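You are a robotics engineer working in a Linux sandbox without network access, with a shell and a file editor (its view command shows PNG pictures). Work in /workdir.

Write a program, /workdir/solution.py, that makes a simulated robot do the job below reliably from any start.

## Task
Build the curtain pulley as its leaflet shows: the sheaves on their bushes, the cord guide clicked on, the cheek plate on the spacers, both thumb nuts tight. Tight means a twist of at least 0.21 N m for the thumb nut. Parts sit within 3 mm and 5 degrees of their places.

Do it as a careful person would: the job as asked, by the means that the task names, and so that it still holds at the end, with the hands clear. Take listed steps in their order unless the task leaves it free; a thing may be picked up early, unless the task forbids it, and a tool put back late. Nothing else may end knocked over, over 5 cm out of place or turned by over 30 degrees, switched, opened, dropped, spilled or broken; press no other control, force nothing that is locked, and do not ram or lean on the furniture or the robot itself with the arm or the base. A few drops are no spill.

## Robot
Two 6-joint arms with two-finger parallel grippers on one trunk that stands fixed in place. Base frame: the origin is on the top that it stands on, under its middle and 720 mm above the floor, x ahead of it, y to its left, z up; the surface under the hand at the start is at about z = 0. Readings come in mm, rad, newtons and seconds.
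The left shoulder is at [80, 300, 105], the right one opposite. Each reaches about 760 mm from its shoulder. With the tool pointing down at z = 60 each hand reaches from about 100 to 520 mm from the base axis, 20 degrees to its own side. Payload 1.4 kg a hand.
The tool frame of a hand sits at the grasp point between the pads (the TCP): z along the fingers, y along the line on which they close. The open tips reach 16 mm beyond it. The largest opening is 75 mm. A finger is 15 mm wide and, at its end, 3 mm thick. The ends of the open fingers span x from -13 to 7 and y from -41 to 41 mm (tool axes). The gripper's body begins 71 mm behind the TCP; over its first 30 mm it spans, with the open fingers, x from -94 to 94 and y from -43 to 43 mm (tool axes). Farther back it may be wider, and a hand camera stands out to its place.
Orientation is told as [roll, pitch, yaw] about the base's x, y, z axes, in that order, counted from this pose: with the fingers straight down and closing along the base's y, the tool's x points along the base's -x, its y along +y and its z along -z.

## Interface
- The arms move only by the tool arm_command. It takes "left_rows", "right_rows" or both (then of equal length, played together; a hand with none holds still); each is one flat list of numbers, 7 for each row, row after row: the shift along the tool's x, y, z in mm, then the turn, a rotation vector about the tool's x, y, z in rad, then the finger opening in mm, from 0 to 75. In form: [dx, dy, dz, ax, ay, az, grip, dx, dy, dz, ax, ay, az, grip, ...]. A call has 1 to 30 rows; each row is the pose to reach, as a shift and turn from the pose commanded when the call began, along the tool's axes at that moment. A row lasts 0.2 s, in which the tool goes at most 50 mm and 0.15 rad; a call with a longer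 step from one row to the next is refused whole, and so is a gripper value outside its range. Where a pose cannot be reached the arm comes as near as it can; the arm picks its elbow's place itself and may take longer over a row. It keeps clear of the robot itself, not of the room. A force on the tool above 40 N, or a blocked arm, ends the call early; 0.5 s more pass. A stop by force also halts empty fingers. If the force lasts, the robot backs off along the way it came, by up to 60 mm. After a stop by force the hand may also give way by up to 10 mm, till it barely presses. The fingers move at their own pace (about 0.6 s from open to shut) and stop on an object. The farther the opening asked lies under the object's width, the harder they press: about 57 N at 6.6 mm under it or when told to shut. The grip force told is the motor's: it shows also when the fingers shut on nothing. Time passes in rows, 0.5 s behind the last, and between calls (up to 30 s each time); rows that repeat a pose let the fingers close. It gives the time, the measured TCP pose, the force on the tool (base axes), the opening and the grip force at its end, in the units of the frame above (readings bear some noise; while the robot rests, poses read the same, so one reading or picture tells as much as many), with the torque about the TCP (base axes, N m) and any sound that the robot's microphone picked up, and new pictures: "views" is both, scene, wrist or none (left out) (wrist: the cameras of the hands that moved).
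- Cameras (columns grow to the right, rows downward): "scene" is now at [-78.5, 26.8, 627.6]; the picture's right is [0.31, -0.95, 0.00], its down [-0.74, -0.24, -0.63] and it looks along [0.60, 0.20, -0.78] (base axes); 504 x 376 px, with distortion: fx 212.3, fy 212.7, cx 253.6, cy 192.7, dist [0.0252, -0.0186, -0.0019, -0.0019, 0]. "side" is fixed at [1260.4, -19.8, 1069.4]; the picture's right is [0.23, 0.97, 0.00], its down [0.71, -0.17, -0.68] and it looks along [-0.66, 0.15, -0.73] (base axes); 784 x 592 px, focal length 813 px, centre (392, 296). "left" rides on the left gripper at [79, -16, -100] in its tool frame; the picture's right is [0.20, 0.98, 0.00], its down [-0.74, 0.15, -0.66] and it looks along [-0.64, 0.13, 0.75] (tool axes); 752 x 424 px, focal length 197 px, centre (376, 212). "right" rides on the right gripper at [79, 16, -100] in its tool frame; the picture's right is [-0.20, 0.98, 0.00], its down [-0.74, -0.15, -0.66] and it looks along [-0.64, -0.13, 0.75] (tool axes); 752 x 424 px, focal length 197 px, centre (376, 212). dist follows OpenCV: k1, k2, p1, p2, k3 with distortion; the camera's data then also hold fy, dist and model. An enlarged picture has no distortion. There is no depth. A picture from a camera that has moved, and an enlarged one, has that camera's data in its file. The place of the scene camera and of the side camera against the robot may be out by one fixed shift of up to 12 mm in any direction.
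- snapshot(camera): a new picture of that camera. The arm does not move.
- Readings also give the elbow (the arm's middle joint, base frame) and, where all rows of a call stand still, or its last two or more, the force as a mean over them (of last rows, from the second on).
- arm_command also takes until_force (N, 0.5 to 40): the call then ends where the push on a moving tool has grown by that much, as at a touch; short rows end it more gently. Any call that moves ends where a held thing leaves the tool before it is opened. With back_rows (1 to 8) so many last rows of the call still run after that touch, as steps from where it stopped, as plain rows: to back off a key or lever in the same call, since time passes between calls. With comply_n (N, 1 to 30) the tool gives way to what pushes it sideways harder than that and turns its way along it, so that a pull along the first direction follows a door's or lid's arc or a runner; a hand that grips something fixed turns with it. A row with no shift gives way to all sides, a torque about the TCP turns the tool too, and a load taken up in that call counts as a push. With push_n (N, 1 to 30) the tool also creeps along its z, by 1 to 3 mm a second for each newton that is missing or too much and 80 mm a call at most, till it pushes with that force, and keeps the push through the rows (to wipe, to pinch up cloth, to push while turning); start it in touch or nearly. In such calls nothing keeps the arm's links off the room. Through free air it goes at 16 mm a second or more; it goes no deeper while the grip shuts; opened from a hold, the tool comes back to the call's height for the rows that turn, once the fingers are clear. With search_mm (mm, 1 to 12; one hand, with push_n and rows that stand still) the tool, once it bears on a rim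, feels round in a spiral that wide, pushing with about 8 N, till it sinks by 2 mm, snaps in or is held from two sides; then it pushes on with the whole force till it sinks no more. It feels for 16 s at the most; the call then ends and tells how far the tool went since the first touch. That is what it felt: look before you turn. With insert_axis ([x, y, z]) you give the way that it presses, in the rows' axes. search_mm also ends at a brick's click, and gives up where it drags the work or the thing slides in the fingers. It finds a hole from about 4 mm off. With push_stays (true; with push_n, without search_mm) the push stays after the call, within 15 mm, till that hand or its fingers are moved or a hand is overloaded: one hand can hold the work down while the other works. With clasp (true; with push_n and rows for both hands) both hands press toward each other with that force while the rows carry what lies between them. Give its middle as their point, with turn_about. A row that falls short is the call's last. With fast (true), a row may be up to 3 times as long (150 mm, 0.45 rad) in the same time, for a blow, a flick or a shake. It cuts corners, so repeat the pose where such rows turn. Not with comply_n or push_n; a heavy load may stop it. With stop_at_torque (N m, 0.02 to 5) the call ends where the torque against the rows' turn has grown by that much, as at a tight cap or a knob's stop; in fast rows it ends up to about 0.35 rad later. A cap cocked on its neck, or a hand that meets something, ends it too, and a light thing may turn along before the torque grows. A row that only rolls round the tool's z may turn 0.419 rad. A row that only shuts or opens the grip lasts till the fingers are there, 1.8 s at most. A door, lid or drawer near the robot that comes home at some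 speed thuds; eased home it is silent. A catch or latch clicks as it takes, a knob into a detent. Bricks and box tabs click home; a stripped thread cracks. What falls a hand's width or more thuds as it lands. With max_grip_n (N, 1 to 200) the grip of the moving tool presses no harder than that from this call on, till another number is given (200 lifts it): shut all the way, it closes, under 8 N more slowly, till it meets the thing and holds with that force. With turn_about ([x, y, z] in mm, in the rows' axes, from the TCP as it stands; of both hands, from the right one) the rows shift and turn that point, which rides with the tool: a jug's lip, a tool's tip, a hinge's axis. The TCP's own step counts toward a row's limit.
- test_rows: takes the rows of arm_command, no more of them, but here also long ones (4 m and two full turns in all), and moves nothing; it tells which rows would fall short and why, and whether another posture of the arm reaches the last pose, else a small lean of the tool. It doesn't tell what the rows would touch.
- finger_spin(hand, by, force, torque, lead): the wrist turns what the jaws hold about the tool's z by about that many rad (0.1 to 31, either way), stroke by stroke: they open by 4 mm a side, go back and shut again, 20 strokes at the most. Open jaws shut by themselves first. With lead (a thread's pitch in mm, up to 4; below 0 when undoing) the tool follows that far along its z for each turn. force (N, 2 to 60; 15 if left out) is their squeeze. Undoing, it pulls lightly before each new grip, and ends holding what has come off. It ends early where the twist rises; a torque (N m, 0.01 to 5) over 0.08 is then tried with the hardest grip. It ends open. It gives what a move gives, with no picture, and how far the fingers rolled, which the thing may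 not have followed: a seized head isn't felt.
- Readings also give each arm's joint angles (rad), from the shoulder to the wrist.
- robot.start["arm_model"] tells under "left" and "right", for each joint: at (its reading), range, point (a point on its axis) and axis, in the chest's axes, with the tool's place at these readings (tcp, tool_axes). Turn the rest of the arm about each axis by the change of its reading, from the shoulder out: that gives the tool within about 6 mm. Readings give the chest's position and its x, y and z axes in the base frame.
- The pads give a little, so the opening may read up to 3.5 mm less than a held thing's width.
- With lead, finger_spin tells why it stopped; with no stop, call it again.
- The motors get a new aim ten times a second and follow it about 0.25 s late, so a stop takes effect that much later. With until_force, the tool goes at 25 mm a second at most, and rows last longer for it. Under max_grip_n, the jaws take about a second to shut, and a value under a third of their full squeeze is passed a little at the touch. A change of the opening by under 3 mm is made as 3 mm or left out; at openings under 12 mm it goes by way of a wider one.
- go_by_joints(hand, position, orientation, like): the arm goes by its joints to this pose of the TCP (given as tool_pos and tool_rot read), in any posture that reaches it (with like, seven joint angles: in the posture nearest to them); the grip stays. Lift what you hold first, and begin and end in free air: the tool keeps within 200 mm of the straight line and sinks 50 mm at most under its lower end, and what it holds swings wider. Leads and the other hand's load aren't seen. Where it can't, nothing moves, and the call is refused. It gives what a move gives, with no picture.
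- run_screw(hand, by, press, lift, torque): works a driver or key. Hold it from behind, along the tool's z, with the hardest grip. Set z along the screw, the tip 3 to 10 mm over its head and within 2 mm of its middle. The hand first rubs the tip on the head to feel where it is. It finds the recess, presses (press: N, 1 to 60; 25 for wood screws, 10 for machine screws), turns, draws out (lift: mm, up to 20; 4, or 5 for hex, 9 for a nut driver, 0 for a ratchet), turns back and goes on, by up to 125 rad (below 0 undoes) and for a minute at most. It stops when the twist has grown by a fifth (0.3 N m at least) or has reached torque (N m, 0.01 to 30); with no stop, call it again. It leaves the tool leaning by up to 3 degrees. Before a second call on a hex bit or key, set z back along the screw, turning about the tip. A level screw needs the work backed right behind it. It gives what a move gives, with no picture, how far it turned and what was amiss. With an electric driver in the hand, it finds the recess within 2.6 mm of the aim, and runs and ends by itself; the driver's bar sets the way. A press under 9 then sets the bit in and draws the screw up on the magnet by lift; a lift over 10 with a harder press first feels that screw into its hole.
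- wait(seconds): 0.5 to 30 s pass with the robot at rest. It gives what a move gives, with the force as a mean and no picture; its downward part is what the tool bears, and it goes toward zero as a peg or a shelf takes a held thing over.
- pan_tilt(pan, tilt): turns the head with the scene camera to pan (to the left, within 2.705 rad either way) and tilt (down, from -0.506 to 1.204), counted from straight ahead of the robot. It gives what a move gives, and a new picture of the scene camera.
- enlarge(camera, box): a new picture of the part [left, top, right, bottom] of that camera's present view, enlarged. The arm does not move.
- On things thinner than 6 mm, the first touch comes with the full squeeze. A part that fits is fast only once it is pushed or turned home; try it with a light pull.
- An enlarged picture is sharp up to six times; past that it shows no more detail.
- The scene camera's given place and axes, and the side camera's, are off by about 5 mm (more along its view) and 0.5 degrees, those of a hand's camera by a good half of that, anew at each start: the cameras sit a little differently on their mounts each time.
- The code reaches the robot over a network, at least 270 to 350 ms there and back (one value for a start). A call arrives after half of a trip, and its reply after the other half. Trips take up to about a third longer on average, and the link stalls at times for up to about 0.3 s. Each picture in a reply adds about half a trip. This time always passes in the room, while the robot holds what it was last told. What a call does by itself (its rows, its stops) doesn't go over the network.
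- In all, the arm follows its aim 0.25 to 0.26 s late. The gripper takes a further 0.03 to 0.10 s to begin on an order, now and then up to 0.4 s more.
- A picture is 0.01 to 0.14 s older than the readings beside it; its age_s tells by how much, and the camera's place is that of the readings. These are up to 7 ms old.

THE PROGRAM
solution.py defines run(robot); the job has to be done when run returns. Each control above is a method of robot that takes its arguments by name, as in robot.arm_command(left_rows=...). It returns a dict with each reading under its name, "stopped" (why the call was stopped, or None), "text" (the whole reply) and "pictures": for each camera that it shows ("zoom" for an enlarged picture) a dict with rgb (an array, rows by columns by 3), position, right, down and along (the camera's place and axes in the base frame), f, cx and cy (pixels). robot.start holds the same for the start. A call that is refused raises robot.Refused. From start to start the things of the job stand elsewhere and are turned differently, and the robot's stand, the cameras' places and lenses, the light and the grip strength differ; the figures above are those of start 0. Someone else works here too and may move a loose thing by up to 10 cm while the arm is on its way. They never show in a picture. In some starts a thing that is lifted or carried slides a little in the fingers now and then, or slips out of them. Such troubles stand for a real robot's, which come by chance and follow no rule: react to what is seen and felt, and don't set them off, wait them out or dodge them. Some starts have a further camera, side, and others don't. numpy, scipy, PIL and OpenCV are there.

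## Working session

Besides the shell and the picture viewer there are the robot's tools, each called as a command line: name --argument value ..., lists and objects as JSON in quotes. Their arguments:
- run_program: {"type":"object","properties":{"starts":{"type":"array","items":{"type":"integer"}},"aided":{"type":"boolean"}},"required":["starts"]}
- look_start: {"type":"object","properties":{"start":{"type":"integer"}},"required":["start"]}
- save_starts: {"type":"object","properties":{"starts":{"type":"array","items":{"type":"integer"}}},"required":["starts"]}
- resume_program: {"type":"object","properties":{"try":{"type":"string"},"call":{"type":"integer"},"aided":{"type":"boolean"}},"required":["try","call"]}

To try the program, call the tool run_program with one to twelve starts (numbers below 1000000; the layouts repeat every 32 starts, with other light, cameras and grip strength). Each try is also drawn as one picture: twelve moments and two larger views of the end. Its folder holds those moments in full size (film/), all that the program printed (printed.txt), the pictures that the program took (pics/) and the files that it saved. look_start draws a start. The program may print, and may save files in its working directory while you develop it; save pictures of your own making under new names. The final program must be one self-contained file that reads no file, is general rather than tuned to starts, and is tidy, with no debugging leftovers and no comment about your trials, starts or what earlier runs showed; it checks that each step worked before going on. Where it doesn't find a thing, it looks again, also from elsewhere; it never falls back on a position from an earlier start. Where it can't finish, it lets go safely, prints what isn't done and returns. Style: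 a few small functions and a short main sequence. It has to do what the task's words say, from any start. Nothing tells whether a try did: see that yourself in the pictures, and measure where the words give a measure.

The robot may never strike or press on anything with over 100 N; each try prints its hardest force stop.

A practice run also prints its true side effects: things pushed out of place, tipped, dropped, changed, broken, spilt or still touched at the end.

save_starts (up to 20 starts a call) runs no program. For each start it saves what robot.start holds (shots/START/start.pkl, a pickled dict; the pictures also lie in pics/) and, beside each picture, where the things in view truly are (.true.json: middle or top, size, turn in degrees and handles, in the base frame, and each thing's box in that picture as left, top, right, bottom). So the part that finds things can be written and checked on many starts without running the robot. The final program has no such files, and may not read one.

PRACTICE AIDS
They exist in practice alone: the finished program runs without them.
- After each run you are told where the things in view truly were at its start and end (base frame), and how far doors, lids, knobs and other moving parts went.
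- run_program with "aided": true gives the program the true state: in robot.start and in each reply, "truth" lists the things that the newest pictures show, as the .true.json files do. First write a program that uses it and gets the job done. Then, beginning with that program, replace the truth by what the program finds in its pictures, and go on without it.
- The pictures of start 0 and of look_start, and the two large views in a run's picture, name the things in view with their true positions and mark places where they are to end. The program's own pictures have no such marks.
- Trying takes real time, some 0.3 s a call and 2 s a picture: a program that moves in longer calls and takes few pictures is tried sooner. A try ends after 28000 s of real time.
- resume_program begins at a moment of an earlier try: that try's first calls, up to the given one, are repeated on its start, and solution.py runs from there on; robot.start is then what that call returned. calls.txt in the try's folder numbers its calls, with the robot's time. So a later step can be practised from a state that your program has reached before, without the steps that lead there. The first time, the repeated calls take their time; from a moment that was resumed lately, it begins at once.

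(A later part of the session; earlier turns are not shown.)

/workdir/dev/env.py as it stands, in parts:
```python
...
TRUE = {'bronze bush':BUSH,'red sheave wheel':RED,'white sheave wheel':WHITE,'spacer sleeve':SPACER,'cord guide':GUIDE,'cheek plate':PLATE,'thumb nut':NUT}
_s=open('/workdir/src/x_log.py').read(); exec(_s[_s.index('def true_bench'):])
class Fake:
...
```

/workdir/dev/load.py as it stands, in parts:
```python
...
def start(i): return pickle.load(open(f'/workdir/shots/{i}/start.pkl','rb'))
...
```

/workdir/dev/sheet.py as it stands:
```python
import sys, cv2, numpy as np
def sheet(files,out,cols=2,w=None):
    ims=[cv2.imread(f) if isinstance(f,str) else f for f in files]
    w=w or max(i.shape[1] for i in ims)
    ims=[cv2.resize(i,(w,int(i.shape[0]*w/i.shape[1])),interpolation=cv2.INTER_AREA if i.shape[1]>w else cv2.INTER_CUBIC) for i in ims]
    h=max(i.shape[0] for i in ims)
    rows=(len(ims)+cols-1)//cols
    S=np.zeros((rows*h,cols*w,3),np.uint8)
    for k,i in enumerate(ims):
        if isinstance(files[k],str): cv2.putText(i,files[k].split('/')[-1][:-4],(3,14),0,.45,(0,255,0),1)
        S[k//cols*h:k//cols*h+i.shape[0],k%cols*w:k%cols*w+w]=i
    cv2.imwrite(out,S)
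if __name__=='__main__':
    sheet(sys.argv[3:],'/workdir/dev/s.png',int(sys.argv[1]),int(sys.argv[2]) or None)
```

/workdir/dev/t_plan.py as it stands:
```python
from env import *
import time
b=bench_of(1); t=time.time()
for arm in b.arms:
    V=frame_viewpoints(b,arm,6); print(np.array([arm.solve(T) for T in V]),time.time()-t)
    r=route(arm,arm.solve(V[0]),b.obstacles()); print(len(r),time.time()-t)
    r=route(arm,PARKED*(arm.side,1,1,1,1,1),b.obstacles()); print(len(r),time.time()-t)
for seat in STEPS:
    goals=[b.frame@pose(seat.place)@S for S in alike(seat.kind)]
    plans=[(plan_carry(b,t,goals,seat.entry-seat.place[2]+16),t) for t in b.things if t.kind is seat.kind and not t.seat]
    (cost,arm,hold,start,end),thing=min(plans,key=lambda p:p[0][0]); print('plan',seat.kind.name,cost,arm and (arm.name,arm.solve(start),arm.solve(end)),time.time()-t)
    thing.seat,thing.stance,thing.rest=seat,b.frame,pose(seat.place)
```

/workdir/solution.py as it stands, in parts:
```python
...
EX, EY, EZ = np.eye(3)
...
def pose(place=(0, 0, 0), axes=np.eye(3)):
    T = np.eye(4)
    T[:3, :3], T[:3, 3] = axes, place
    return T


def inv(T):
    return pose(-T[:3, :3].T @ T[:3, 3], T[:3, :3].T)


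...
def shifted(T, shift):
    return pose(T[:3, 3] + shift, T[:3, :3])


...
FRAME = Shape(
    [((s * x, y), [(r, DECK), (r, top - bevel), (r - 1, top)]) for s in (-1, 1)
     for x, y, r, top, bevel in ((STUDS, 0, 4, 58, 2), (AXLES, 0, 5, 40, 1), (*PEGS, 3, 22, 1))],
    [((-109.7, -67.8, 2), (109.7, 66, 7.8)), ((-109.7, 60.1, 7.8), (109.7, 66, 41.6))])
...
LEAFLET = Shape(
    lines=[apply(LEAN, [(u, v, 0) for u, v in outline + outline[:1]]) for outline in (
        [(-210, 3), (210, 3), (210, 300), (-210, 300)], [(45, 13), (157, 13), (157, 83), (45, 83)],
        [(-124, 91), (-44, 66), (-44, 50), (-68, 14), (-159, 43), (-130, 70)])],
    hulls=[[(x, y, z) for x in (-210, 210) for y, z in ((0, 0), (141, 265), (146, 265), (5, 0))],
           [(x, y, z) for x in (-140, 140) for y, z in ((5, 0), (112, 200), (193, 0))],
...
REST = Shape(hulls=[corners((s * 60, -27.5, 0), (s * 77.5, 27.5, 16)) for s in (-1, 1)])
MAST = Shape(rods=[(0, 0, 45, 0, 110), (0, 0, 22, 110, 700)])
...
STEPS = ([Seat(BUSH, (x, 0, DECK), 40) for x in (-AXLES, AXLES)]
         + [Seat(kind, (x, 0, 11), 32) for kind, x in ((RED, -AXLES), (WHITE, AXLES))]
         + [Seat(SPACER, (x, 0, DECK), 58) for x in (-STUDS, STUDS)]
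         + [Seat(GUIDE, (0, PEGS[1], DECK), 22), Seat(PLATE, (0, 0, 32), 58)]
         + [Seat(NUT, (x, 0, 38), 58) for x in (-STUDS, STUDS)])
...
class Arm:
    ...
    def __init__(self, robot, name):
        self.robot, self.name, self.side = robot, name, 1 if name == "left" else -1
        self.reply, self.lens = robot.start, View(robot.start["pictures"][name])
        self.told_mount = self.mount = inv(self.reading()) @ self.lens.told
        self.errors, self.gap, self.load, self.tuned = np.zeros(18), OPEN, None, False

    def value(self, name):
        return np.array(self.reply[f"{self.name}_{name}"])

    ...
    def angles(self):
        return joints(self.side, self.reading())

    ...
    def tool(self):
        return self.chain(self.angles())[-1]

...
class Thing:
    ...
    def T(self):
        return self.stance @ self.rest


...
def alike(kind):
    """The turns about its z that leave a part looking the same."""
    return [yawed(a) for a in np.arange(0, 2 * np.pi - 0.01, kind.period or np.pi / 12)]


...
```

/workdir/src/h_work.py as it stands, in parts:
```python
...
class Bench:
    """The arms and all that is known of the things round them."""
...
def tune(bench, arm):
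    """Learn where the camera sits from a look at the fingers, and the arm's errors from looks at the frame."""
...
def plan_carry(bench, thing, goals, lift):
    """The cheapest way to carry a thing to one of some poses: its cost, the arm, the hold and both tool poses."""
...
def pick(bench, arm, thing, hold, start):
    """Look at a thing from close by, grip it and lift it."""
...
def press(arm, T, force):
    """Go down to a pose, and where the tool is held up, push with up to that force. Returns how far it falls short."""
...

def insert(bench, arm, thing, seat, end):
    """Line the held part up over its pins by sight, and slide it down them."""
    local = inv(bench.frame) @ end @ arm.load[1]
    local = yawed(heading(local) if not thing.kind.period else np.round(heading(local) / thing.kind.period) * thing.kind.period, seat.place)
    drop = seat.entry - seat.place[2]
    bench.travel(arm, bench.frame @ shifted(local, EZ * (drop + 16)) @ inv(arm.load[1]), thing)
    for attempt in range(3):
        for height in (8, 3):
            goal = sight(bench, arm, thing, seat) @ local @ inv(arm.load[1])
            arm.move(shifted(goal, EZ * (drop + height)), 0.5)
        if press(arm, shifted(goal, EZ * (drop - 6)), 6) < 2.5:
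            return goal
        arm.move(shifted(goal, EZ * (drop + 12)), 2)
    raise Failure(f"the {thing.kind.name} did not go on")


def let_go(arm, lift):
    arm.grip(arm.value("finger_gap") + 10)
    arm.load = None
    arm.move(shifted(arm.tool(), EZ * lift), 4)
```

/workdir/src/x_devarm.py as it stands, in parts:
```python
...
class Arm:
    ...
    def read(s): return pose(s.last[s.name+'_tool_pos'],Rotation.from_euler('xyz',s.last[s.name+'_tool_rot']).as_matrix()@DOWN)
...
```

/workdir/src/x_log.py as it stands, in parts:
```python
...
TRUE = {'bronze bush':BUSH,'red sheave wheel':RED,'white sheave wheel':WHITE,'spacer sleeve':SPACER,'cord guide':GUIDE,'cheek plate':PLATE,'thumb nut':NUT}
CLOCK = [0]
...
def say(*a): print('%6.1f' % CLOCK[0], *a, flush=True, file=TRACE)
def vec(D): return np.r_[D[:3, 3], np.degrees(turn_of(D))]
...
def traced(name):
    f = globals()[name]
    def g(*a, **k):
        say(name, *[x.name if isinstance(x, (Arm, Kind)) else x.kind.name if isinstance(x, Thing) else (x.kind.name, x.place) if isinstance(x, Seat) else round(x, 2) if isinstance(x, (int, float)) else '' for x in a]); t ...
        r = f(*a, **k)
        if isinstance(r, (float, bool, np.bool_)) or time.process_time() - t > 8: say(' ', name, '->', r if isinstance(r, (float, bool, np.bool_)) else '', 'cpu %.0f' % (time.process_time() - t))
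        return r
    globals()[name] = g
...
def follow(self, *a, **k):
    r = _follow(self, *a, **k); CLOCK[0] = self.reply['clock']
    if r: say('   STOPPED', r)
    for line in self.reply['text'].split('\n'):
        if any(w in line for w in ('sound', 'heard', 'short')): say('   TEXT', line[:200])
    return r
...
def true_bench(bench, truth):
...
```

```bash
cd /workdir && cat >> src/x_log.py <<'E'
import io, base64, zlib
class Counted:
    def __init__(s, robot, n=0): s._r, s.n, s.start, s.Refused = robot, n, robot.start, robot.Refused
    def __getattr__(s, name):
        f = getattr(s._r, name)
        def g(*a, **k):
            r = f(*a, **k); s.n += 1
            if 'clock' in r: CLOCK[0] = r['clock']
            return r
        return g
STATIC = dict(FRAME=FRAME, LEAFLET=LEAFLET, REST=REST, MAST=MAST, **{k.name: k for k in TRUE.values()}, **{'s' + k.name: k.shape for k in TRUE.values()}, **{'seat%d' % i: s for i, s in enumerate(STEPS)})
class Pk(pickle.Pickler):
    def persistent_id(s, o):
        if isinstance(o, Counted): return 'robot'
        if isinstance(o, View): return None
        for n, v in STATIC.items():
            if v is o: return n
def state_of(o): return {k: v for k, v in o.__dict__.items()}
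def checkpoint(bench, tag):
    arms = [dict(a.__dict__, lens=dict(f=a.lens.f, centre=a.lens.centre, size=a.lens.size), reply={k: v for k, v in a.reply.items() if k not in ('pictures', 'truth', 'arm_model')}) for a in bench.arms]
    d = dict({k: v for k, v in bench.__dict__.items() if k not in ('arms', 'things')}, arms=arms, things=[t.__dict__ for t in bench.things], n=bench.robot.n)
    b = io.BytesIO(); Pk(b).dump(d); open('ck_%03d_%s.txt' % (bench.robot.n, tag.replace(' ', '')), 'wb').write(base64.b64encode(zlib.compress(b.getvalue())))
    say('CHECKPOINT', bench.robot.n, tag)
def restore(robot, text):
    class Un(pickle.Unpickler):
        def persistent_load(s, n): return robot if n == 'robot' else STATIC[n]
    def make(c, d): o = c.__new__(c); o.__dict__.update(d); return o
    d = Un(io.BytesIO(zlib.decompress(base64.b64decode(text)))).load(); robot.n = d.pop('n')
    d['arms'] = [make(Arm, dict(a, lens=make(View, a['lens']))) for a in d['arms']]; d['things'] = [make(Thing, t) for t in d['things']]
    return make(Bench, d)
E
python3 - <<'E'
s=open('/workdir/dev/env.py').read()
s=s.replace("exec(_s[_s.index('def true_bench'):])","exec(_s[_s.index('def true_bench'):_s.index('import io, base64')])")
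open('/workdir/dev/env.py','w').write(s)
E
cat > dev/mk.sh <<'E'
#!/bin/bash
# dev/mk.sh MAIN [CHECKPOINT_FILE] : all modules + logging + a dev main ; dev/mk.sh : the final program
cd /workdir; M=$(ls src/[a-w]_*.py)
if [ -n "$1" ]; then cat $M src/x_log.py src/$1.py > solution.py; if [ -n "$2" ]; then echo "CK='$(cat $2)'" >> solution.py; else echo "CK=None" >> solution.py; fi; else cat $M > solution.py; fi
python3 -m py_compile solution.py && wc -l solution.py; rm -rf __pycache__
E
cat > src/x_main1.py <<'E'
for n in ('tune','pick','insert','press','let_go','feel'): traced(n)
def run(robot):
    robot=Counted(robot)
    if CK: bench=restore(robot,CK)
    else:
        bench=Bench(robot); true_bench(bench,robot.start['truth'])
        for arm in bench.arms[::-1]:
            tune(bench,arm); say(arm.errors*np.repeat([100,100,1,100,1,100],3), vec(inv(arm.told_mount)@arm.mount))
    for seat in STEPS[:6]+STEPS[7:8]:
        if any(t.seat is seat for t in bench.things): continue
        checkpoint(bench,seat.kind.name)
        goals=[bench.frame@pose(seat.place)@S for S in alike(seat.kind)]
        plans=[(plan_carry(bench,t,goals,seat.entry-seat.place[2]+16),t) for t in bench.things if t.kind is seat.kind and not t.seat]
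        (cost,arm,hold,start,end),thing=min(plans,key=lambda p:p[0][0]); say('plan',seat.kind.name,cost)
        if arm is None: continue
        pick(bench,arm,thing,hold,start)
        goal=insert(bench,arm,thing,seat,end)
        press(arm,goal,25); let_go(arm,55)
        thing.seat,thing.stance,thing.rest=seat,bench.frame,pose(seat.place)
    checkpoint(bench,'end')
E
python3 - <<'E'
s=open('/workdir/src/h_work.py').read()
s=s.replace('''def insert(''','''def feel(arm, T):
    """Feel round for the pins where the held part bears on them. Returns how far the tool then falls short of a pose."""
    down = arm.tool()[:3, :3].T @ -EZ
    arm.follow([arm.angles()] * 3, push_n=8, search_mm=4, insert_axis=down.tolist())
    return arm.tool()[2, 3] - T[2, 3]


def insert(''')
s=s.replace('''        if press(arm, shifted(goal, EZ * (drop - 6)), 6) < 2.5:
''','''        started = shifted(goal, EZ * (drop - 6))
        if press(arm, started, 6) < 2.5 or feel(arm, started) < 2.5:
''')
open('/workdir/src/h_work.py','w').write(s)
s=open('/workdir/src/x_log.py').read()
s=s.replace("    if r: say('   STOPPED', r)\n","    if r: say('   STOPPED', r)\n    if 'push_n' in k: say('   PUSH', self.tool()[:3, 3], self.value('contact_force'), self.reply['text'].split('clock')[0][:400])\n")
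open('/workdir/src/x_log.py','w').write(s)
E
cd dev && python3 t_plan.py | tail -11 | cut -c1-200; ./mk.sh x_main1
```

```text
22 1.1580700874328613
plan bush 1.4025876138331672 ('left', array([-1.204,  0.72 ,  1.247,  1.175, -0.   ,  0.105]), array([-0.868,  0.607,  1.402,  1.133, -0.   ,  1.488])) 1.2075300216674805
plan bush 0.8146298289123534 ('right', array([ 0.302,  0.546,  1.532,  1.064, -0.   ,  0.302]), array([ 0.639,  0.613,  1.392,  1.136, -0.   ,  0.115])) 1.2337465286254883
plan red sheave 2.9541230058110592 ('right', array([ 0.057,  0.771,  1.184,  1.187, -0.   ,  1.087]), array([ 0.711,  0.721,  1.225,  1.195, -0.   ,  1.235])) 1.3094215393066406
plan white sheave 3.664075164104017 ('left', array([-0.307,  0.118,  2.119,  0.73 ,  0.004,  0.024]), array([-0.894,  0.88 ,  0.927,  1.162,  0.026,  0.15 ])) 1.3629043102264404
plan spacer 1.742187161718536 ('left', array([ 0.333, -0.011,  2.257,  0.896, -0.   ,  0.036]), array([-0.56 ,  0.459,  1.637,  1.046, -0.   , -1.608])) 1.4258458614349365
plan spacer 1.4186758649250495 ('right', array([ 1.058,  0.695,  1.296,  1.151, -0.   , -0.059]), array([ 0.633,  0.434,  1.674,  1.034, -0.   , -0.938])) 1.4592394828796387
plan cord guide inf None 1.490429162979126
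plan cheek plate 2.8935403368428356 ('left', array([-0.159,  0.598,  1.411,  1.049,  0.154,  1.074]), array([-0.85 ,  0.715,  1.157,  1.138,  0.115,  0.713])) 1.4982597827911377
plan thumb nut 3.6233242016374505 ('left', array([-0.036,  0.167,  2.076,  0.899, -0.   ,  0.121]), array([-0.572,  0.518,  1.437,  1.186, -0.   , -1.096])) 1.5580523014068604
plan thumb nut 4.838354985368037 ('right', array([0.4  , 0.862, 0.998, 1.108, 0.009, 0.05 ]), array([0.535, 0.312, 1.713, 0.942, 0.002, 0.011])) 1.5922207832336426
1019 solution.py
```

run_program --starts '[1]' --aided true

```text
start 1: the program ran to its end; ended at 515 s after 324 calls; force stops 0; side effects: none; picture: runs/014_start1/film.png
truly, at the start (base frame, mm): bronze bush middle [400.0, -181.0, 12.0], turned -150.0 degrees; red sheave wheel middle [491.0, -238.0, 9.0], turned -179.0 degrees; spacer sleeve middle [252.0, 368.0, 12.0], turned 77.0 degrees; bronze bush middle [208.0, -73.0, 12.0], turned -90.0 degrees; white sheave wheel middle [329.0, 215.0, 9.0], turned -19.0 degrees; spacer sleeve middle [256.0, 43.0, 12.0], turned 79.0 degrees; cheek plate middle [473.0, 244.0, 19.0], turned -71.0 degrees; thumb nut middle [311.0, 296.0, 9.0], turned 111.0 degrees; thumb nut middle [496.0, -115.0, 9.0], turned 20.0 degrees; cord guide middle [246.0, -288.0, 9.0], turned 141.0 degrees; batten rest middle [473.0, 244.0, 8.0], turned -71.0 degrees; pulley frame middle [359.0, -30.0, 29.0], turned -90.0 degrees; curtain pulley leaflet middle [640.0, 9.0, 133.0], turned -90.0 degrees
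truly, at the end (base frame, mm): bronze bush middle [360.0, -71.0, 20.0], turned -30.0 degrees; red sheave wheel middle [360.0, 11.0, 21.0], turned -120.0 degrees; spacer sleeve middle [360.0, 62.0, 20.0], turned 120.0 degrees; bronze bush middle [360.0, 11.0, 20.0], turned -165.0 degrees; white sheave wheel middle [360.0, -70.0, 22.0], turned -60.0 degrees; spacer sleeve middle [360.0, -122.0, 20.0], turned 0.0 degrees; cheek plate middle [360.0, -30.0, 35.0], turned -90.0 degrees; thumb nut middle [311.0, 296.0, 9.0], turned 111.0 degrees; thumb nut middle [496.0, -115.0, 9.0], turned 20.0 degrees; cord guide middle [246.0, -288.0, 9.0], turned 141.0 degrees; pulley frame middle [359.0, -30.0, 29.0], turned -90.0 degrees; curtain pulley leaflet middle [640.0, 9.0, 133.0], turned -90.0 degrees; batten rest middle [473.0, 244.0, 8.0], turned -71.0 degrees
```

```bash
cd /workdir && awk '/CHECKPOINT.*red/{f=1} f' runs/014_start1/trace.txt | cut -c1-150 | sed 's/  */ /g' | head -150
```

```text
 213.2 CHECKPOINT 117 red sheave
 213.2 plan red sheave 3.765851249346841
 213.2 pick right red sheave 
 220.2 fit red sheave [68] 0.96 [ 1.66 -2.28 2.24 -0.29 -0.3 0. ]
 224.0 move [ 489.5 -240.3 42.9] off [ 0.1 1. -0.2] [-0.1 -0.1 0.4] F [-3.9 -0.5 -0.2] gap 75.0
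 225.1 move [ 489.5 -240.3 28.9] off [ 1.6 -0.9 5.7] [ 0.3 -0.5 0. ] F [0.4 1. 0.8] gap 75.0
 229.3 move [ 489.5 -240.3 20.9] off [ 0.1 0.4 -2. ] [ 0.2 0. -0.1] F [-0.7 0. 0.3] gap 75.0
 231.4 grip 55.8 53.1
 232.5 move [ 489.5 -240.3 55.9] off [-0.8 0.2 -3.1] [ 0.1 -0.1 0.4] F [4.9 1.3 0.1] gap 55.8
 232.5 insert right red sheave ('red sheave', (-41.0, 0, 11)) 
 235.6 fit red sheave [69] 0.96 [-0.17 -0.15 -0.02 -0.42 -0.16 0. ]
 235.6 fit frame [70, 71] 0.96 [-0.62 0.89 1.51 0.34 0.1 -0.03]
 241.0 move [359. 8.5 59.7] off [ 0.4 -0.5 -1.8] [0.1 0.2 0.2] F [ 1.6 1.6 -1.2] gap 55.8
 241.0 fit red sheave [72] 0.97 [ 0.03 -0. -0.03 0. -0.05 0.02]
 241.0 fit frame [73, 74] 0.97 [ 0.62 1.32 0.75 0.12 0.2 -0.21]
 246.4 move [359.7 7.2 54. ] off [-0.1 0.1 -1.3] [-0. -0.3 0. ] F [ 0.4 1.1 -0.1] gap 55.8
 246.4 press right 6
 247.7 move [359.5 7.4 44.7] off [ 0.6 -1.2 5. ] [ 0.1 0.1 -0.1] F [-2.4 -2.1 0.9] gap 55.8
 248.9 move [360.2 6.2 43.5] off [-0. -0. 5.9] [0. 0. 0.] F [0.4 1.8 9.2] gap 55.8
 250.0 move [360.2 6.2 58.3] off [-1. -0.9 -8.2] [-0.3 0.2 0. ] F [-1.9 -2.6 0. ] gap 55.8
 250.0 press -> 4.389799216666226 cpu 0
 250.0 feel right 
 267.7 PUSH [360.67 6.75 49.5 ] [-0.8 0. 7.6] 
 267.7 feel -> 4.466543972105548 cpu 0
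 272.1 move [359.7 7.2 63. ] off [ 0.3 0. -0.2] [ 0. -0.2 -0. ] F [ 0. -0.3 -1.4] gap 55.8
 272.1 fit red sheave [75] 0.97 [-0. 0.01 -0. 0.05 0.02 0.03]
 272.1 fit frame [76, 77] 0.96 [-0.75 0.09 0.66 0.17 0.14 0.02]
 277.5 move [358.2 8.6 58.9] off [-0.7 -1.2 -3. ] [-0.2 0.1 0.1] F [-1. -1.9 -1.8] gap 55.8
 277.5 fit red sheave [78] 0.97 [ 0.02 0.01 -0.01 0.04 -0.04 0.02]
 277.5 fit frame [79, 80] 0.96 [-0.21 0.24 0.36 0.1 0.07 -0.05]
 283.0 move [358.5 8.1 53.6] off [0.1 0.8 0.6] [-0. -0.3 -0.3] F [-0.2 -0.4 0.1] gap 55.8
 283.0 press right 6
 284.3 move [358.6 9. 46.2] off [ 0.5 -1.2 -0.9] [-0.1 0.2 -0.1] F [ 0.6 0.4 -0.8] gap 55.8
 285.3 move [359.1 7.7 43.1] off [-1.2 1.1 1. ] [ 0. -0. 0.2] F [-0.6 -0.4 0.1] gap 55.8
 285.3 press -> -0.4555604356956522 cpu 0
 285.3 press right 25
 286.6 move [357.9 8.9 36.1] off [ 0.4 0.3 -0.9] [-0. -0. -0.] F [-0.3 0.6 2.1] gap 55.8
 287.8 move [358.3 9.2 28.1] off [ 0.4 -0.2 7.2] [ 0.2 -0.2 -0.1] F [1.5 0.2 4.7] gap 55.8
 289.1 move [358.7 9. 28.1] off [-0.4 0.3 6.9] [ 0.1 -0. 0. ] F [1.8 2.1 6.9] gap 55.8
 290.4 move [358.3 9.3 28.1] off [ 0.9 -1.6 6.5] [ 0.6 -0.5 -0.1] F [-2.6 -2.3 8.2] gap 55.8
 291.6 move [359.2 7.7 28.1] off [-0.9 0.8 6.5] [-0. -0.1 0. ] F [ 0.6 -0.3 11.9] gap 55.8
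 292.8 move [358.3 8.6 28.1] off [-0.2 -0. 6.2] [ 0.4 -0.5 0.1] F [ 0. -0.9 13.2] gap 55.8
 294.1 move [358.1 8.6 28.1] off [-0.1 0.6 5. ] [ 0.1 -0.1 -0. ] F [ 0.5 -0.3 16.3] gap 55.8
 295.3 move [357.9 9.2 28.1] off [ 0.3 -0.1 2.8] [ 0.1 -0.1 0. ] F [-1.3 -1.3 16.7] gap 55.8
 296.4 move [358.3 9. 28.1] off [-0.4 0.3 0.8] [0. 0. 0.] F [-2.1 -1.3 17.7] gap 55.8
 297.4 move [357.8 9.3 67.8] off [ 0.2 -0.9 -36. ] [-0.9 0.9 0. ] F [-3. -3.4 -1.8] gap 55.8
 297.4 press -> -0.7091555862801648 cpu 0
 297.4 let_go right 55
 301.1 move [358.4 8. 85.3] off [ 0.4 0.8 -3.4] [-0.4 0.4 0. ] F [-0.4 0.7 -0.2] gap 65.8
 301.1 CHECKPOINT 178 white sheave
 301.1 plan white sheave 4.5694146974726895
 301.1 pick left white sheave 
 315.8 fit red sheave [81] 0.91 [-0.84 0.58 -0.28 0.29 0.14 -0.01]
 318.8 move [325.4 216.9 40.3] off [-0. -0.4 0. ] [ 0.2 -0.3 -0.1] F [ 0.5 -0.1 0.6] gap 75.0
 319.9 move [325.4 216.9 26.3] off [-0.1 -0. -0.6] [ 0.1 0.2 -0.1] F [-0.3 0.3 1.1] gap 75.0
 322.1 move [325.4 216.9 18.3] off [-0.5 0.1 -0.6] [ 0.1 -0. -0.1] F [ 0.3 -0.1 0.2] gap 75.0
 324.1 grip 55.8 52.8
 325.1 move [325.4 216.9 53.3] off [-1.9 -0.1 -2.2] [-0.1 0.3 0.1] F [-0.4 0.1 -0.8] gap 55.8
 325.1 insert left white sheave ('white sheave', (41.0, 0, 11)) 
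 330.2 fit red sheave [82] 0.97 [-0.32 0.17 -0.18 0.21 0.17 -0.01]
 330.2 fit frame [83, 84] 0.96 [-0.78 0.91 0.86 0.12 -0.18 0.22]
 335.8 move [358.9 -66.8 58.4] off [-0.1 0.7 -1. ] [-0.2 0.1 0.3] F [ 3.5 -4.5 0.1] gap 55.8
 335.8 fit red sheave [85] 0.97 [ 0.03 -0. 0.01 0.03 -0.04 -0.01]
 335.8 fit frame [86, 87] 0.97 [-0.98 1.24 1.07 0.07 -0.16 0.2 ]
 341.2 move [359.3 -66.6 53.6] off [-0.4 -0.7 -1.2] [-0.1 0.2 -0.2] F [-3.2 3.9 -1.3] gap 55.8
 341.2 press left 6
 342.5 move [358.9 -67.2 44.4] off [-0.4 -0.8 0.4] [ 0.2 -0.3 -0.1] F [ 4.3 -5.1 1.8] gap 55.8
 342.5 press -> 0.1983595451021003 cpu 0
 342.5 press left 25
 343.7 move [358.4 -68. 36.8] off [ 1.2 1. -0.9] [0.1 0.1 0.2] F [ 0.7 -0.8 0.1] gap 55.8
 345.0 move [359.6 -67. 28.1] off [-1.1 0.7 3.7] [-0.1 -0.1 -0. ] F [ 2. -1.4 1.7] gap 55.8
 346.0 move [358.6 -66.4 28.1] off [ 0. -0.2 2.9] [-0.1 -0.1 -0. ] F [0.5 0.6 1.8] gap 55.8
 347.1 move [358.6 -66.6 28.1] off [0.2 0.3 3.2] [-0. -0. 0.] F [ 1.8 -2.7 4.5] gap 55.8
 348.3 move [358.8 -66.3 28.1] off [-1. -0.9 3.2] [-0.3 -0.3 -0.1] F [ 2.9 -4.4 5.4] gap 55.8
 349.3 move [357.8 -67.2 28.1] off [0.8 0.6 2.7] [0. 0. 0.1] F [ 0.6 -0.8 5.8] gap 55.8
 350.4 move [358.6 -66.6 28.1] off [ 0. -0.1 2.4] [-0.1 -0.1 -0. ] F [0.3 0.2 6.6] gap 55.8
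 351.5 move [358.6 -66.7 28.1] off [0.2 0.2 2.3] [-0.1 -0.1 -0. ] F [ 1.3 -1.5 7.1] gap 55.8
 352.5 move [358.8 -66.5 28.1] off [ 0. -0. 2.2] [-0.1 -0.1 0. ] F [ 1.4 -2.3 8.4] gap 55.8
 353.6 move [358.8 -66.5 28.1] off [0. 0.4 1.9] [-0.3 -0.2 0.1] F [-2.6 2.8 7. ] gap 55.8
 354.6 move [358.8 -66.1 51.7] off [ -0.5 0. -15.9] [ 0.7 0.6 -0.1] F [-2.7 3.4 -1.6] gap 55.8
 354.6 press -> 0.3996251104051112 cpu 0
 354.6 let_go left 55
 357.1 move [359.6 -67. 90.5] off [ 1.6 -1. -1.2] [-0.1 -0. -0. ] F [-2.7 3.4 -1.6] gap 65.8
 357.1 CHECKPOINT 216 spacer
 357.1 plan spacer 1.7307886658968212
 357.1 pick left spacer 
 363.3 fit spacer [88] 0.96 [-0.63 1.78 1.03 0.39 0.27 -0. ]
 366.1 move [249. 368.9 45.4] off [-0.3 0.4 -0. ] [0.1 0. 0.1] F [-0.1 0.2 1.6] gap 35.8
 367.2 move [249. 368.9 31.4] off [ 0.3 0.1 -0.2] [ 0.1 -0.2 0.1] F [-0.5 0.3 1.1] gap 35.8
 371.3 move [249. 368.9 23.4] off [-0.2 -0. -0.5] [-0.1 0.2 -0.1] F [-0.6 -1.5 -0.4] gap 35.8
 372.8 grip 17.0 53.3
 373.8 move [249. 368.9 58.4] off [-0.1 0. -0.9] [ 0. -0.1 0.1] F [-0.4 -0.4 -0.9] gap 17.0
 373.8 insert left spacer ('spacer', (-92.0, 0, 8.0)) 
 378.9 fit spacer [89] 0.91 [-0.38 0.14 -0.04 0.25 0.27 0.01]
 378.9 fit frame [90, 91] 0.96 [-1.14 -0.48 -0.21 -0.34 -0.15 0.09]
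 384.3 move [358.7 61.7 87.7] off [-1.2 -0. -0.1] [ 0.2 0.1 -0. ] F [-2.5 1.3 -1.5] gap 17.0
 384.3 fit spacer [92] 0.93 [-0. -0.01 0.01 -0.03 -0.01 -0.01]
 384.3 fit frame [93, 94] 0.97 [-0.22 -1.66 -0.4 -0.22 -0.07 -0.13]
 389.8 move [357.8 60.8 82.7] off [-0.1 -1.5 0.2] [ 0. -0.2 -0.3] F [ 0.7 0.3 -0.4] gap 17.0
 389.8 press left 6
 391.2 move [357.7 59.3 74.8] off [0.6 0.3 1.3] [ 0. -0. -0.1] F [-0.7 1.1 0.1] gap 17.0
 392.2 move [358.4 59.6 72.2] off [-0.5 0.2 -0.4] [ 0.1 -0.1 0. ] F [0. 0.4 0.9] gap 17.0
 392.2 press -> -1.853576609662852 cpu 0
 392.2 press left 25
 393.5 move [357.9 59.7 63.8] off [0.3 0.2 0.9] [-0.1 -0.1 0.1] F [-0.4 -0.6 1.2] gap 17.0
 394.7 move [358.2 59.9 56.7] off [-0.1 -0.2 3.1] [ 0. 0.3 -0.1] F [ 1.7 -0.7 3.2] gap 17.0
 396.0 move [358.2 59.7 51.8] off [-0.5 -0.4 8. ] [-0.6 -0.4 -0. ] F [1.4 0.3 7.2] gap 17.0
 397.2 move [357.7 59.3 51.7] off [0.1 0.2 7.4] [-0.3 -0. -0. ] F [ 1.8 1.1 10.6] gap 17.0
 398.5 move [357.8 59.5 51.2] off [-0.2 0.1 7.7] [-0.6 -0.3 -0. ] F [ 1.1 2. 14.8] gap 17.0
 399.8 move [357.6 59.6 50.8] off [-0.3 0.1 7.8] [-0.2 -0.4 -0. ] F [ 0.4 2.4 17.4] gap 17.0
 401.0 move [357.3 59.7 50.7] off [-0.3 0.3 7.7] [-0.8 -0.5 0.1] F [-0.6 3.1 19.4] gap 17.0
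 402.3 move [357. 60.1 50.4] off [0.1 0.1 7.7] [-0.5 -0. -0.1] F [-1.7 4.7 23.5] gap 17.0
 403.6 move [357.1 60.2 50.1] off [-0.7 -0.5 6.3] [-0.4 -0.1 -0.1] F [-2.4 5.5 26. ] gap 17.0
 404.8 move [356.4 59.7 111.1] off [ 0.9 -0.4 -51.3] [2.5 1.5 0. ] F [-2.8 2.2 -0.1] gap 17.0
 404.8 press -> 26.810308557700008 cpu 0
 404.8 let_go left 55
 408.6 move [357.8 58.5 112.2] off [ 0.4 -0. -2.3] [0.2 0.1 0. ] F [ 0.2 0.2 -0.3] gap 27.0
 408.6 CHECKPOINT 256 spacer
 408.6 plan spacer 2.1363748416807256
 408.6 pick right spacer 
 425.2 fit spacer [95] 0.90 [-1.07 0.07 1.02 -0. 0.35 -0.01]
 426.9 move [252.9 42.9 45.4] off [ 0.3 -1.3 -0.5] [ 0.1 -0. 0. ] F [-1. -1.7 0.1] gap 35.8
 427.9 move [252.9 42.9 31.4] off [ 0.2 0. -0.8] [-0.3 0.2 -0.4] F [-2.4 -2.9 -0.6] gap 35.8
 432.2 move [252.9 42.9 23.4] off [-0.7 0.7 -0.7] [-0.1 0.2 0.1] F [-1.1 -2. -0.5] gap 35.8
 433.6 grip 16.8 53.3
 434.9 move [252.9 42.9 58.4] off [-0.3 -1.8 0.1] [-0.2 0.2 -0.3] F [-2.8 -3.1 -0.9] gap 16.5
 434.9 insert right spacer ('spacer', (92.0, 0, 8.0)) 
 440.1 fit spacer [96] 0.96 [-0.01 0.04 -0.34 0.18 0.39 0.02]
 440.1 fit frame [97, 98] 0.97 [ 1.57 0.47 -0.36 -0.22 -0.07 -0.24]
 443.5 move [ 359.6 -121.3 88.3] off [0.1 0.3 0. ] [ 0.2 -0.1 -0. ] F [-1. 0.3 -0.1] gap 16.5
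 443.5 fit spacer [99] 0.94 [-0.02 0.01 0.02 0.01 0.01 0.02]
 443.5 fit frame [100, 101] 0.98 [ 1.76 0.71 -0.07 -0.21 -0.01 -0.23]
 448.8 move [ 359.9 -121.6 83.5] off [0.2 0.7 0.2] [0. 0.1 0.2] F [ 1.4 -0.1 -0.2] gap 16.5
 448.8 press right 6
 450.1 move [ 360.1 -120.8 75.7] off [ 0.2 -0. 2.1] [-0.2 -0.1 0. ] F [-1.3 -0.5 -0.2] gap 16.5
 451.4 move [ 360.2 -120.8 73. ] off [-0. 0. -0.4] [ 0.1 0. -0.1] F [-0.7 -0.2 0.9] gap 16.5
 451.4 press -> -1.9291467908236228 cpu 0
 451.4 press right 25
 452.6 move [ 360.2 -120.8 64.6] off [-0. 0.2 -0. ] [-0. 0.1 -0. ] F [ 0.8 -0.5 0. ] gap 16.5
 453.9 move [ 360.2 -120.6 56.5] off [ 0.6 -0.6 3.8] [ 0. -0.1 -0.1] F [0.4 0.4 3.4] gap 16.5
 455.1 move [ 360.8 -121.2 52.4] off [-0.2 0.4 7.9] [ 0.2 -0.2 0.1] F [ 1.4 -0.3 8.8] gap 16.5
 456.3 move [ 360.6 -120.7 52.2] off [-0.3 0.1 8. ] [ 0.4 -0.5 -0. ] F [ 0.4 -0.8 12.4] gap 16.5
 457.6 move [ 360.3 -120.7 52.2] off [-0.2 0.1 8. ] [ 0.5 -0.3 0.1] F [ 0.1 -2.5 15.8] gap 16.5
 458.8 move [ 360.1 -120.6 52.2] off [-0.2 0.1 7.8] [ 0.5 -0.4 0. ] F [-2. -3.5 19.7] gap 16.8
 460.1 move [ 359.9 -120.5 52. ] off [ 0. -0.4 8. ] [ 0.5 -0.2 0.1] F [-2.1 -4.4 23. ] gap 16.8
 461.3 move [ 359.9 -120.9 52. ] off [-0.4 0.1 5.3] [ 0.1 -0.1 -0.1] F [-3.2 -4.9 27.1] gap 16.8
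 462.6 move [ 359.5 -120.8 103.9] off [ -0.7 0.3 -44.4] [-1.4 1.5 -0. ] F [-1.9 -1.6 -0.1] gap 16.8
 462.6 press -> 26.76034544261353 cpu 0
 462.6 let_go right 55
 466.1 move [ 359.9 -119.9 111.8] off [1.1 0.9 1.7] [ 0.2 -0.2 -0.2] F [3.3 2. 1.5] gap 26.8
```

View /workdir/runs/014_start1/film.png

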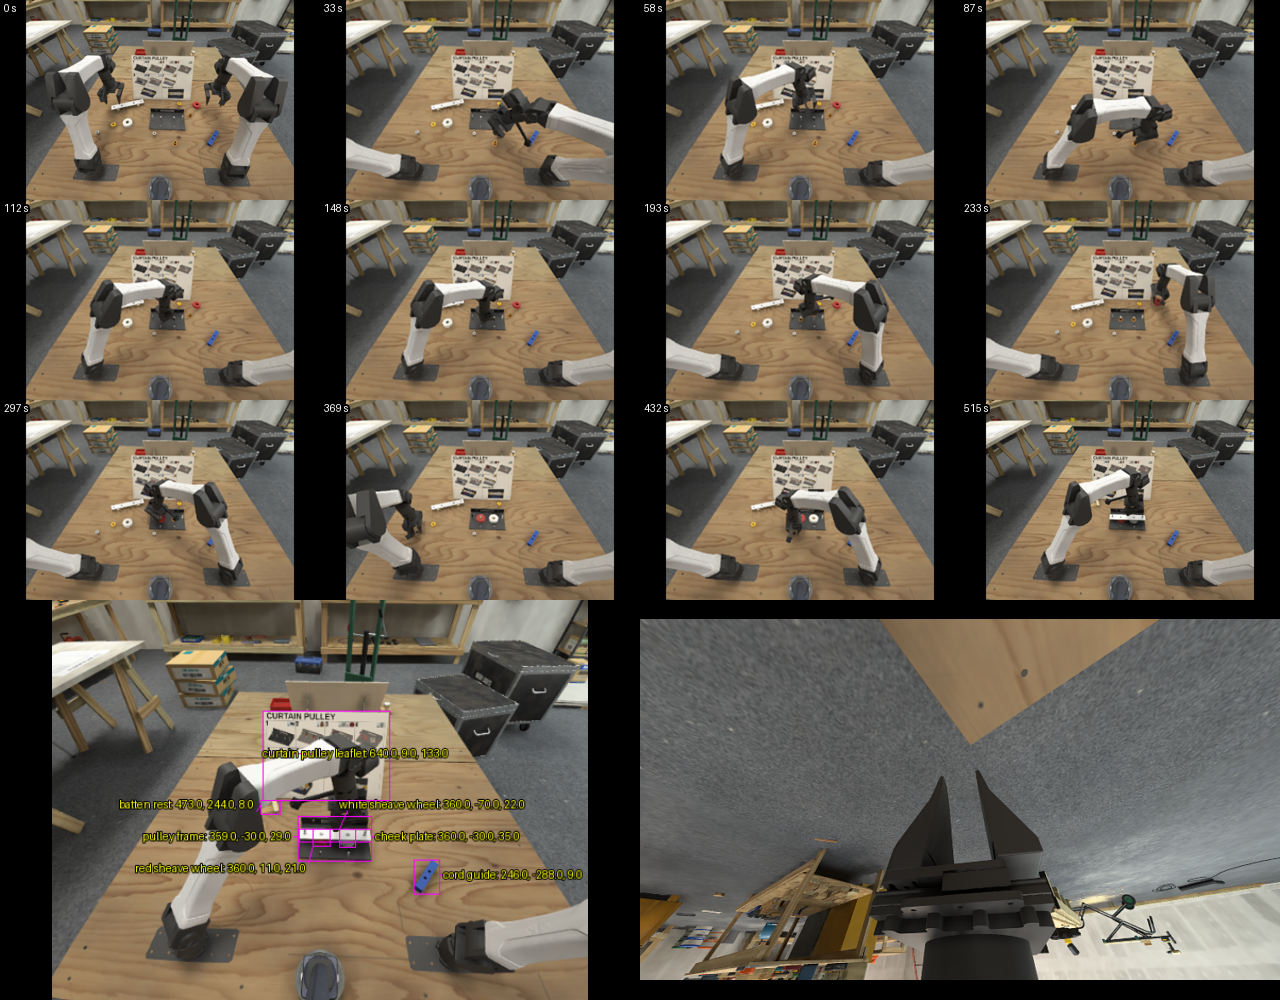

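```bash
cd /workdir && awk '/CHECKPOINT.*cheek/{f=1} f' runs/014_start1/trace.txt | cut -c1-150 | sed 's/  */ /g'; ls runs/014_start1/ | tail -32 | tr '\n' ' '; python3 -c "
import json,glob
print(json.load(open(glob.glob('shots/1/pics/*scene*.true.json')[0]))['things'][:2])"; cd dev; python3 sheet.py 2 752 ../runs/014_start1/f08[9]* ../runs/014_start1/f09[4]* ../runs/014_start1/f101* ../runs/014_start1/f10[345]*
```

```text
 466.1 CHECKPOINT 294 cheek plate
 466.1 plan cheek plate 3.26926362396667
 466.1 pick left cheek plate 
 484.7 fit cheek plate [102] 1.00 [ 0.6 -0.39 -0.76 -0. -0.11 0.1 ]
 486.4 move [471.8 246.3 49.3] off [ 0.2 -0.4 1.4] [ 0.2 -0.2 -0.3] F [-1.4 0.3 0.4] gap 56.0
 487.4 move [471.8 246.3 35.3] off [-0.2 -0.6 0.4] [-0.2 -0.1 0. ] F [-0.4 0.1 0. ] gap 56.0
 488.5 move [471.8 246.3 27.3] off [ 0.1 -0.1 -0.5] [ 0.2 0.4 -0.1] F [-3.1 1. -0.5] gap 56.0
 490.5 grip 37.5 53.1
 491.5 move [471.8 246.3 62.3] off [-2.8 0.7 -9.6] [ 0.3 1.4 -0.1] F [-3.3 0.6 -2.7] gap 37.5
 491.5 insert left cheek plate ('cheek plate', (0, 0, 32)) 
 494.4 fit cheek plate [103] 1.00 [-1.56 0.11 0.18 -0.03 -0.01 -0.07]
 494.4 fit frame [104, 105] 0.94 [-0.6 1.62 0.65 0.2 -0.23 0.19]
 500.3 move [361.4 -27. 77.5] off [ 0.7 0.8 -0.1] [-0. 0.1 -0.1] F [-1.3 1.5 -2.4] gap 37.5
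 500.3 fit cheek plate [106] 0.99 [-0.05 -0. 0.07 -0.06 0.03 0.03]
 500.3 fit frame [107, 108] 0.96 [-0.77 0.98 0.27 0.15 -0.12 0.13]
 505.9 move [360.8 -27. 72. ] off [-1.4 0.3 2. ] [ 0.2 -0.1 -0.1] F [-2.7 2.7 -1.7] gap 37.5
 505.9 press left 6
 507.2 move [359.4 -26.7 66.1] off [ 1.4 -0.4 0.8] [-0.2 -0.1 0.1] F [-0.6 -0.6 0.8] gap 37.5
 508.4 move [360.8 -27.1 61.5] off [-0.7 -0.6 0.2] [ 0.1 0. -0.1] F [ 0.5 -1. -0.5] gap 37.5
 508.4 press -> -1.2748848053557253 cpu 0
 508.4 press left 25
 509.6 move [360.1 -27.7 53.8] off [-0.4 -0.4 -0. ] [ 0. 0. -0.] F [ 0.2 0.2 -1.2] gap 37.5
 510.9 move [359.7 -28.1 45.8] off [ 0.7 -0.1 2.6] [-0.3 -0.1 0. ] F [-0.5 0.3 -0.6] gap 37.5
 512.1 move [360.3 -28.2 41.5] off [0.8 0.8 0.9] [-0.1 0.1 0.2] F [-1.6 1.3 -1.2] gap 37.5
 512.1 press -> -0.6179172377273616 cpu 0
 512.1 let_go left 55
 514.7 move [360.7 -28.2 97.7] off [-0.4 -0.3 0.9] [-0.3 -0.3 -0.1] F [ 0.9 -0.4 0.1] gap 47.5
 514.7 CHECKPOINT 324 end
f083_frame_96.jpg f084_frame_96.jpg f085_redsheave_97.jpg f086_frame_97.jpg f087_frame_97.jpg f088_spacer_96.jpg f089_spacer_91.jpg f090_frame_96.jpg f091_frame_96.jpg f092_spacer_93.jpg f093_frame_97.jpg f094_frame_97.jpg f095_spacer_90.jpg f096_spacer_96.jpg f097_frame_97.jpg f098_frame_97.jpg f099_spacer_94.jpg f100_frame_98.jpg f101_frame_98.jpg f102_cheekplate_100.jpg f103_cheekplate_100.jpg f104_frame_94.jpg f105_frame_94.jpg f106_cheekplate_99.jpg f107_frame_96.jpg f108_frame_96.jpg film film.png pics printed.txt solution.py trace.txt [{'name': 'bronze bush', 'centre': [400.0, -181.0, 12.0], 'size': [26.0, 26.0, 24.0], 'yaw': -150.0, 'tilt': 0, 'foot_top_z': [0.0, 24.0], 'box': [305, 213, 312, 221]}, {'name': 'red sheave wheel', 'centre': [491.0, -238.0, 9.0], 'size': [57.0, 57.0, 18.0], 'yaw': -179.0, 'tilt': 0, 'foot_top_z':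 [0.0, 18.0], 'box': [313, 191, 329, 205]}]
```

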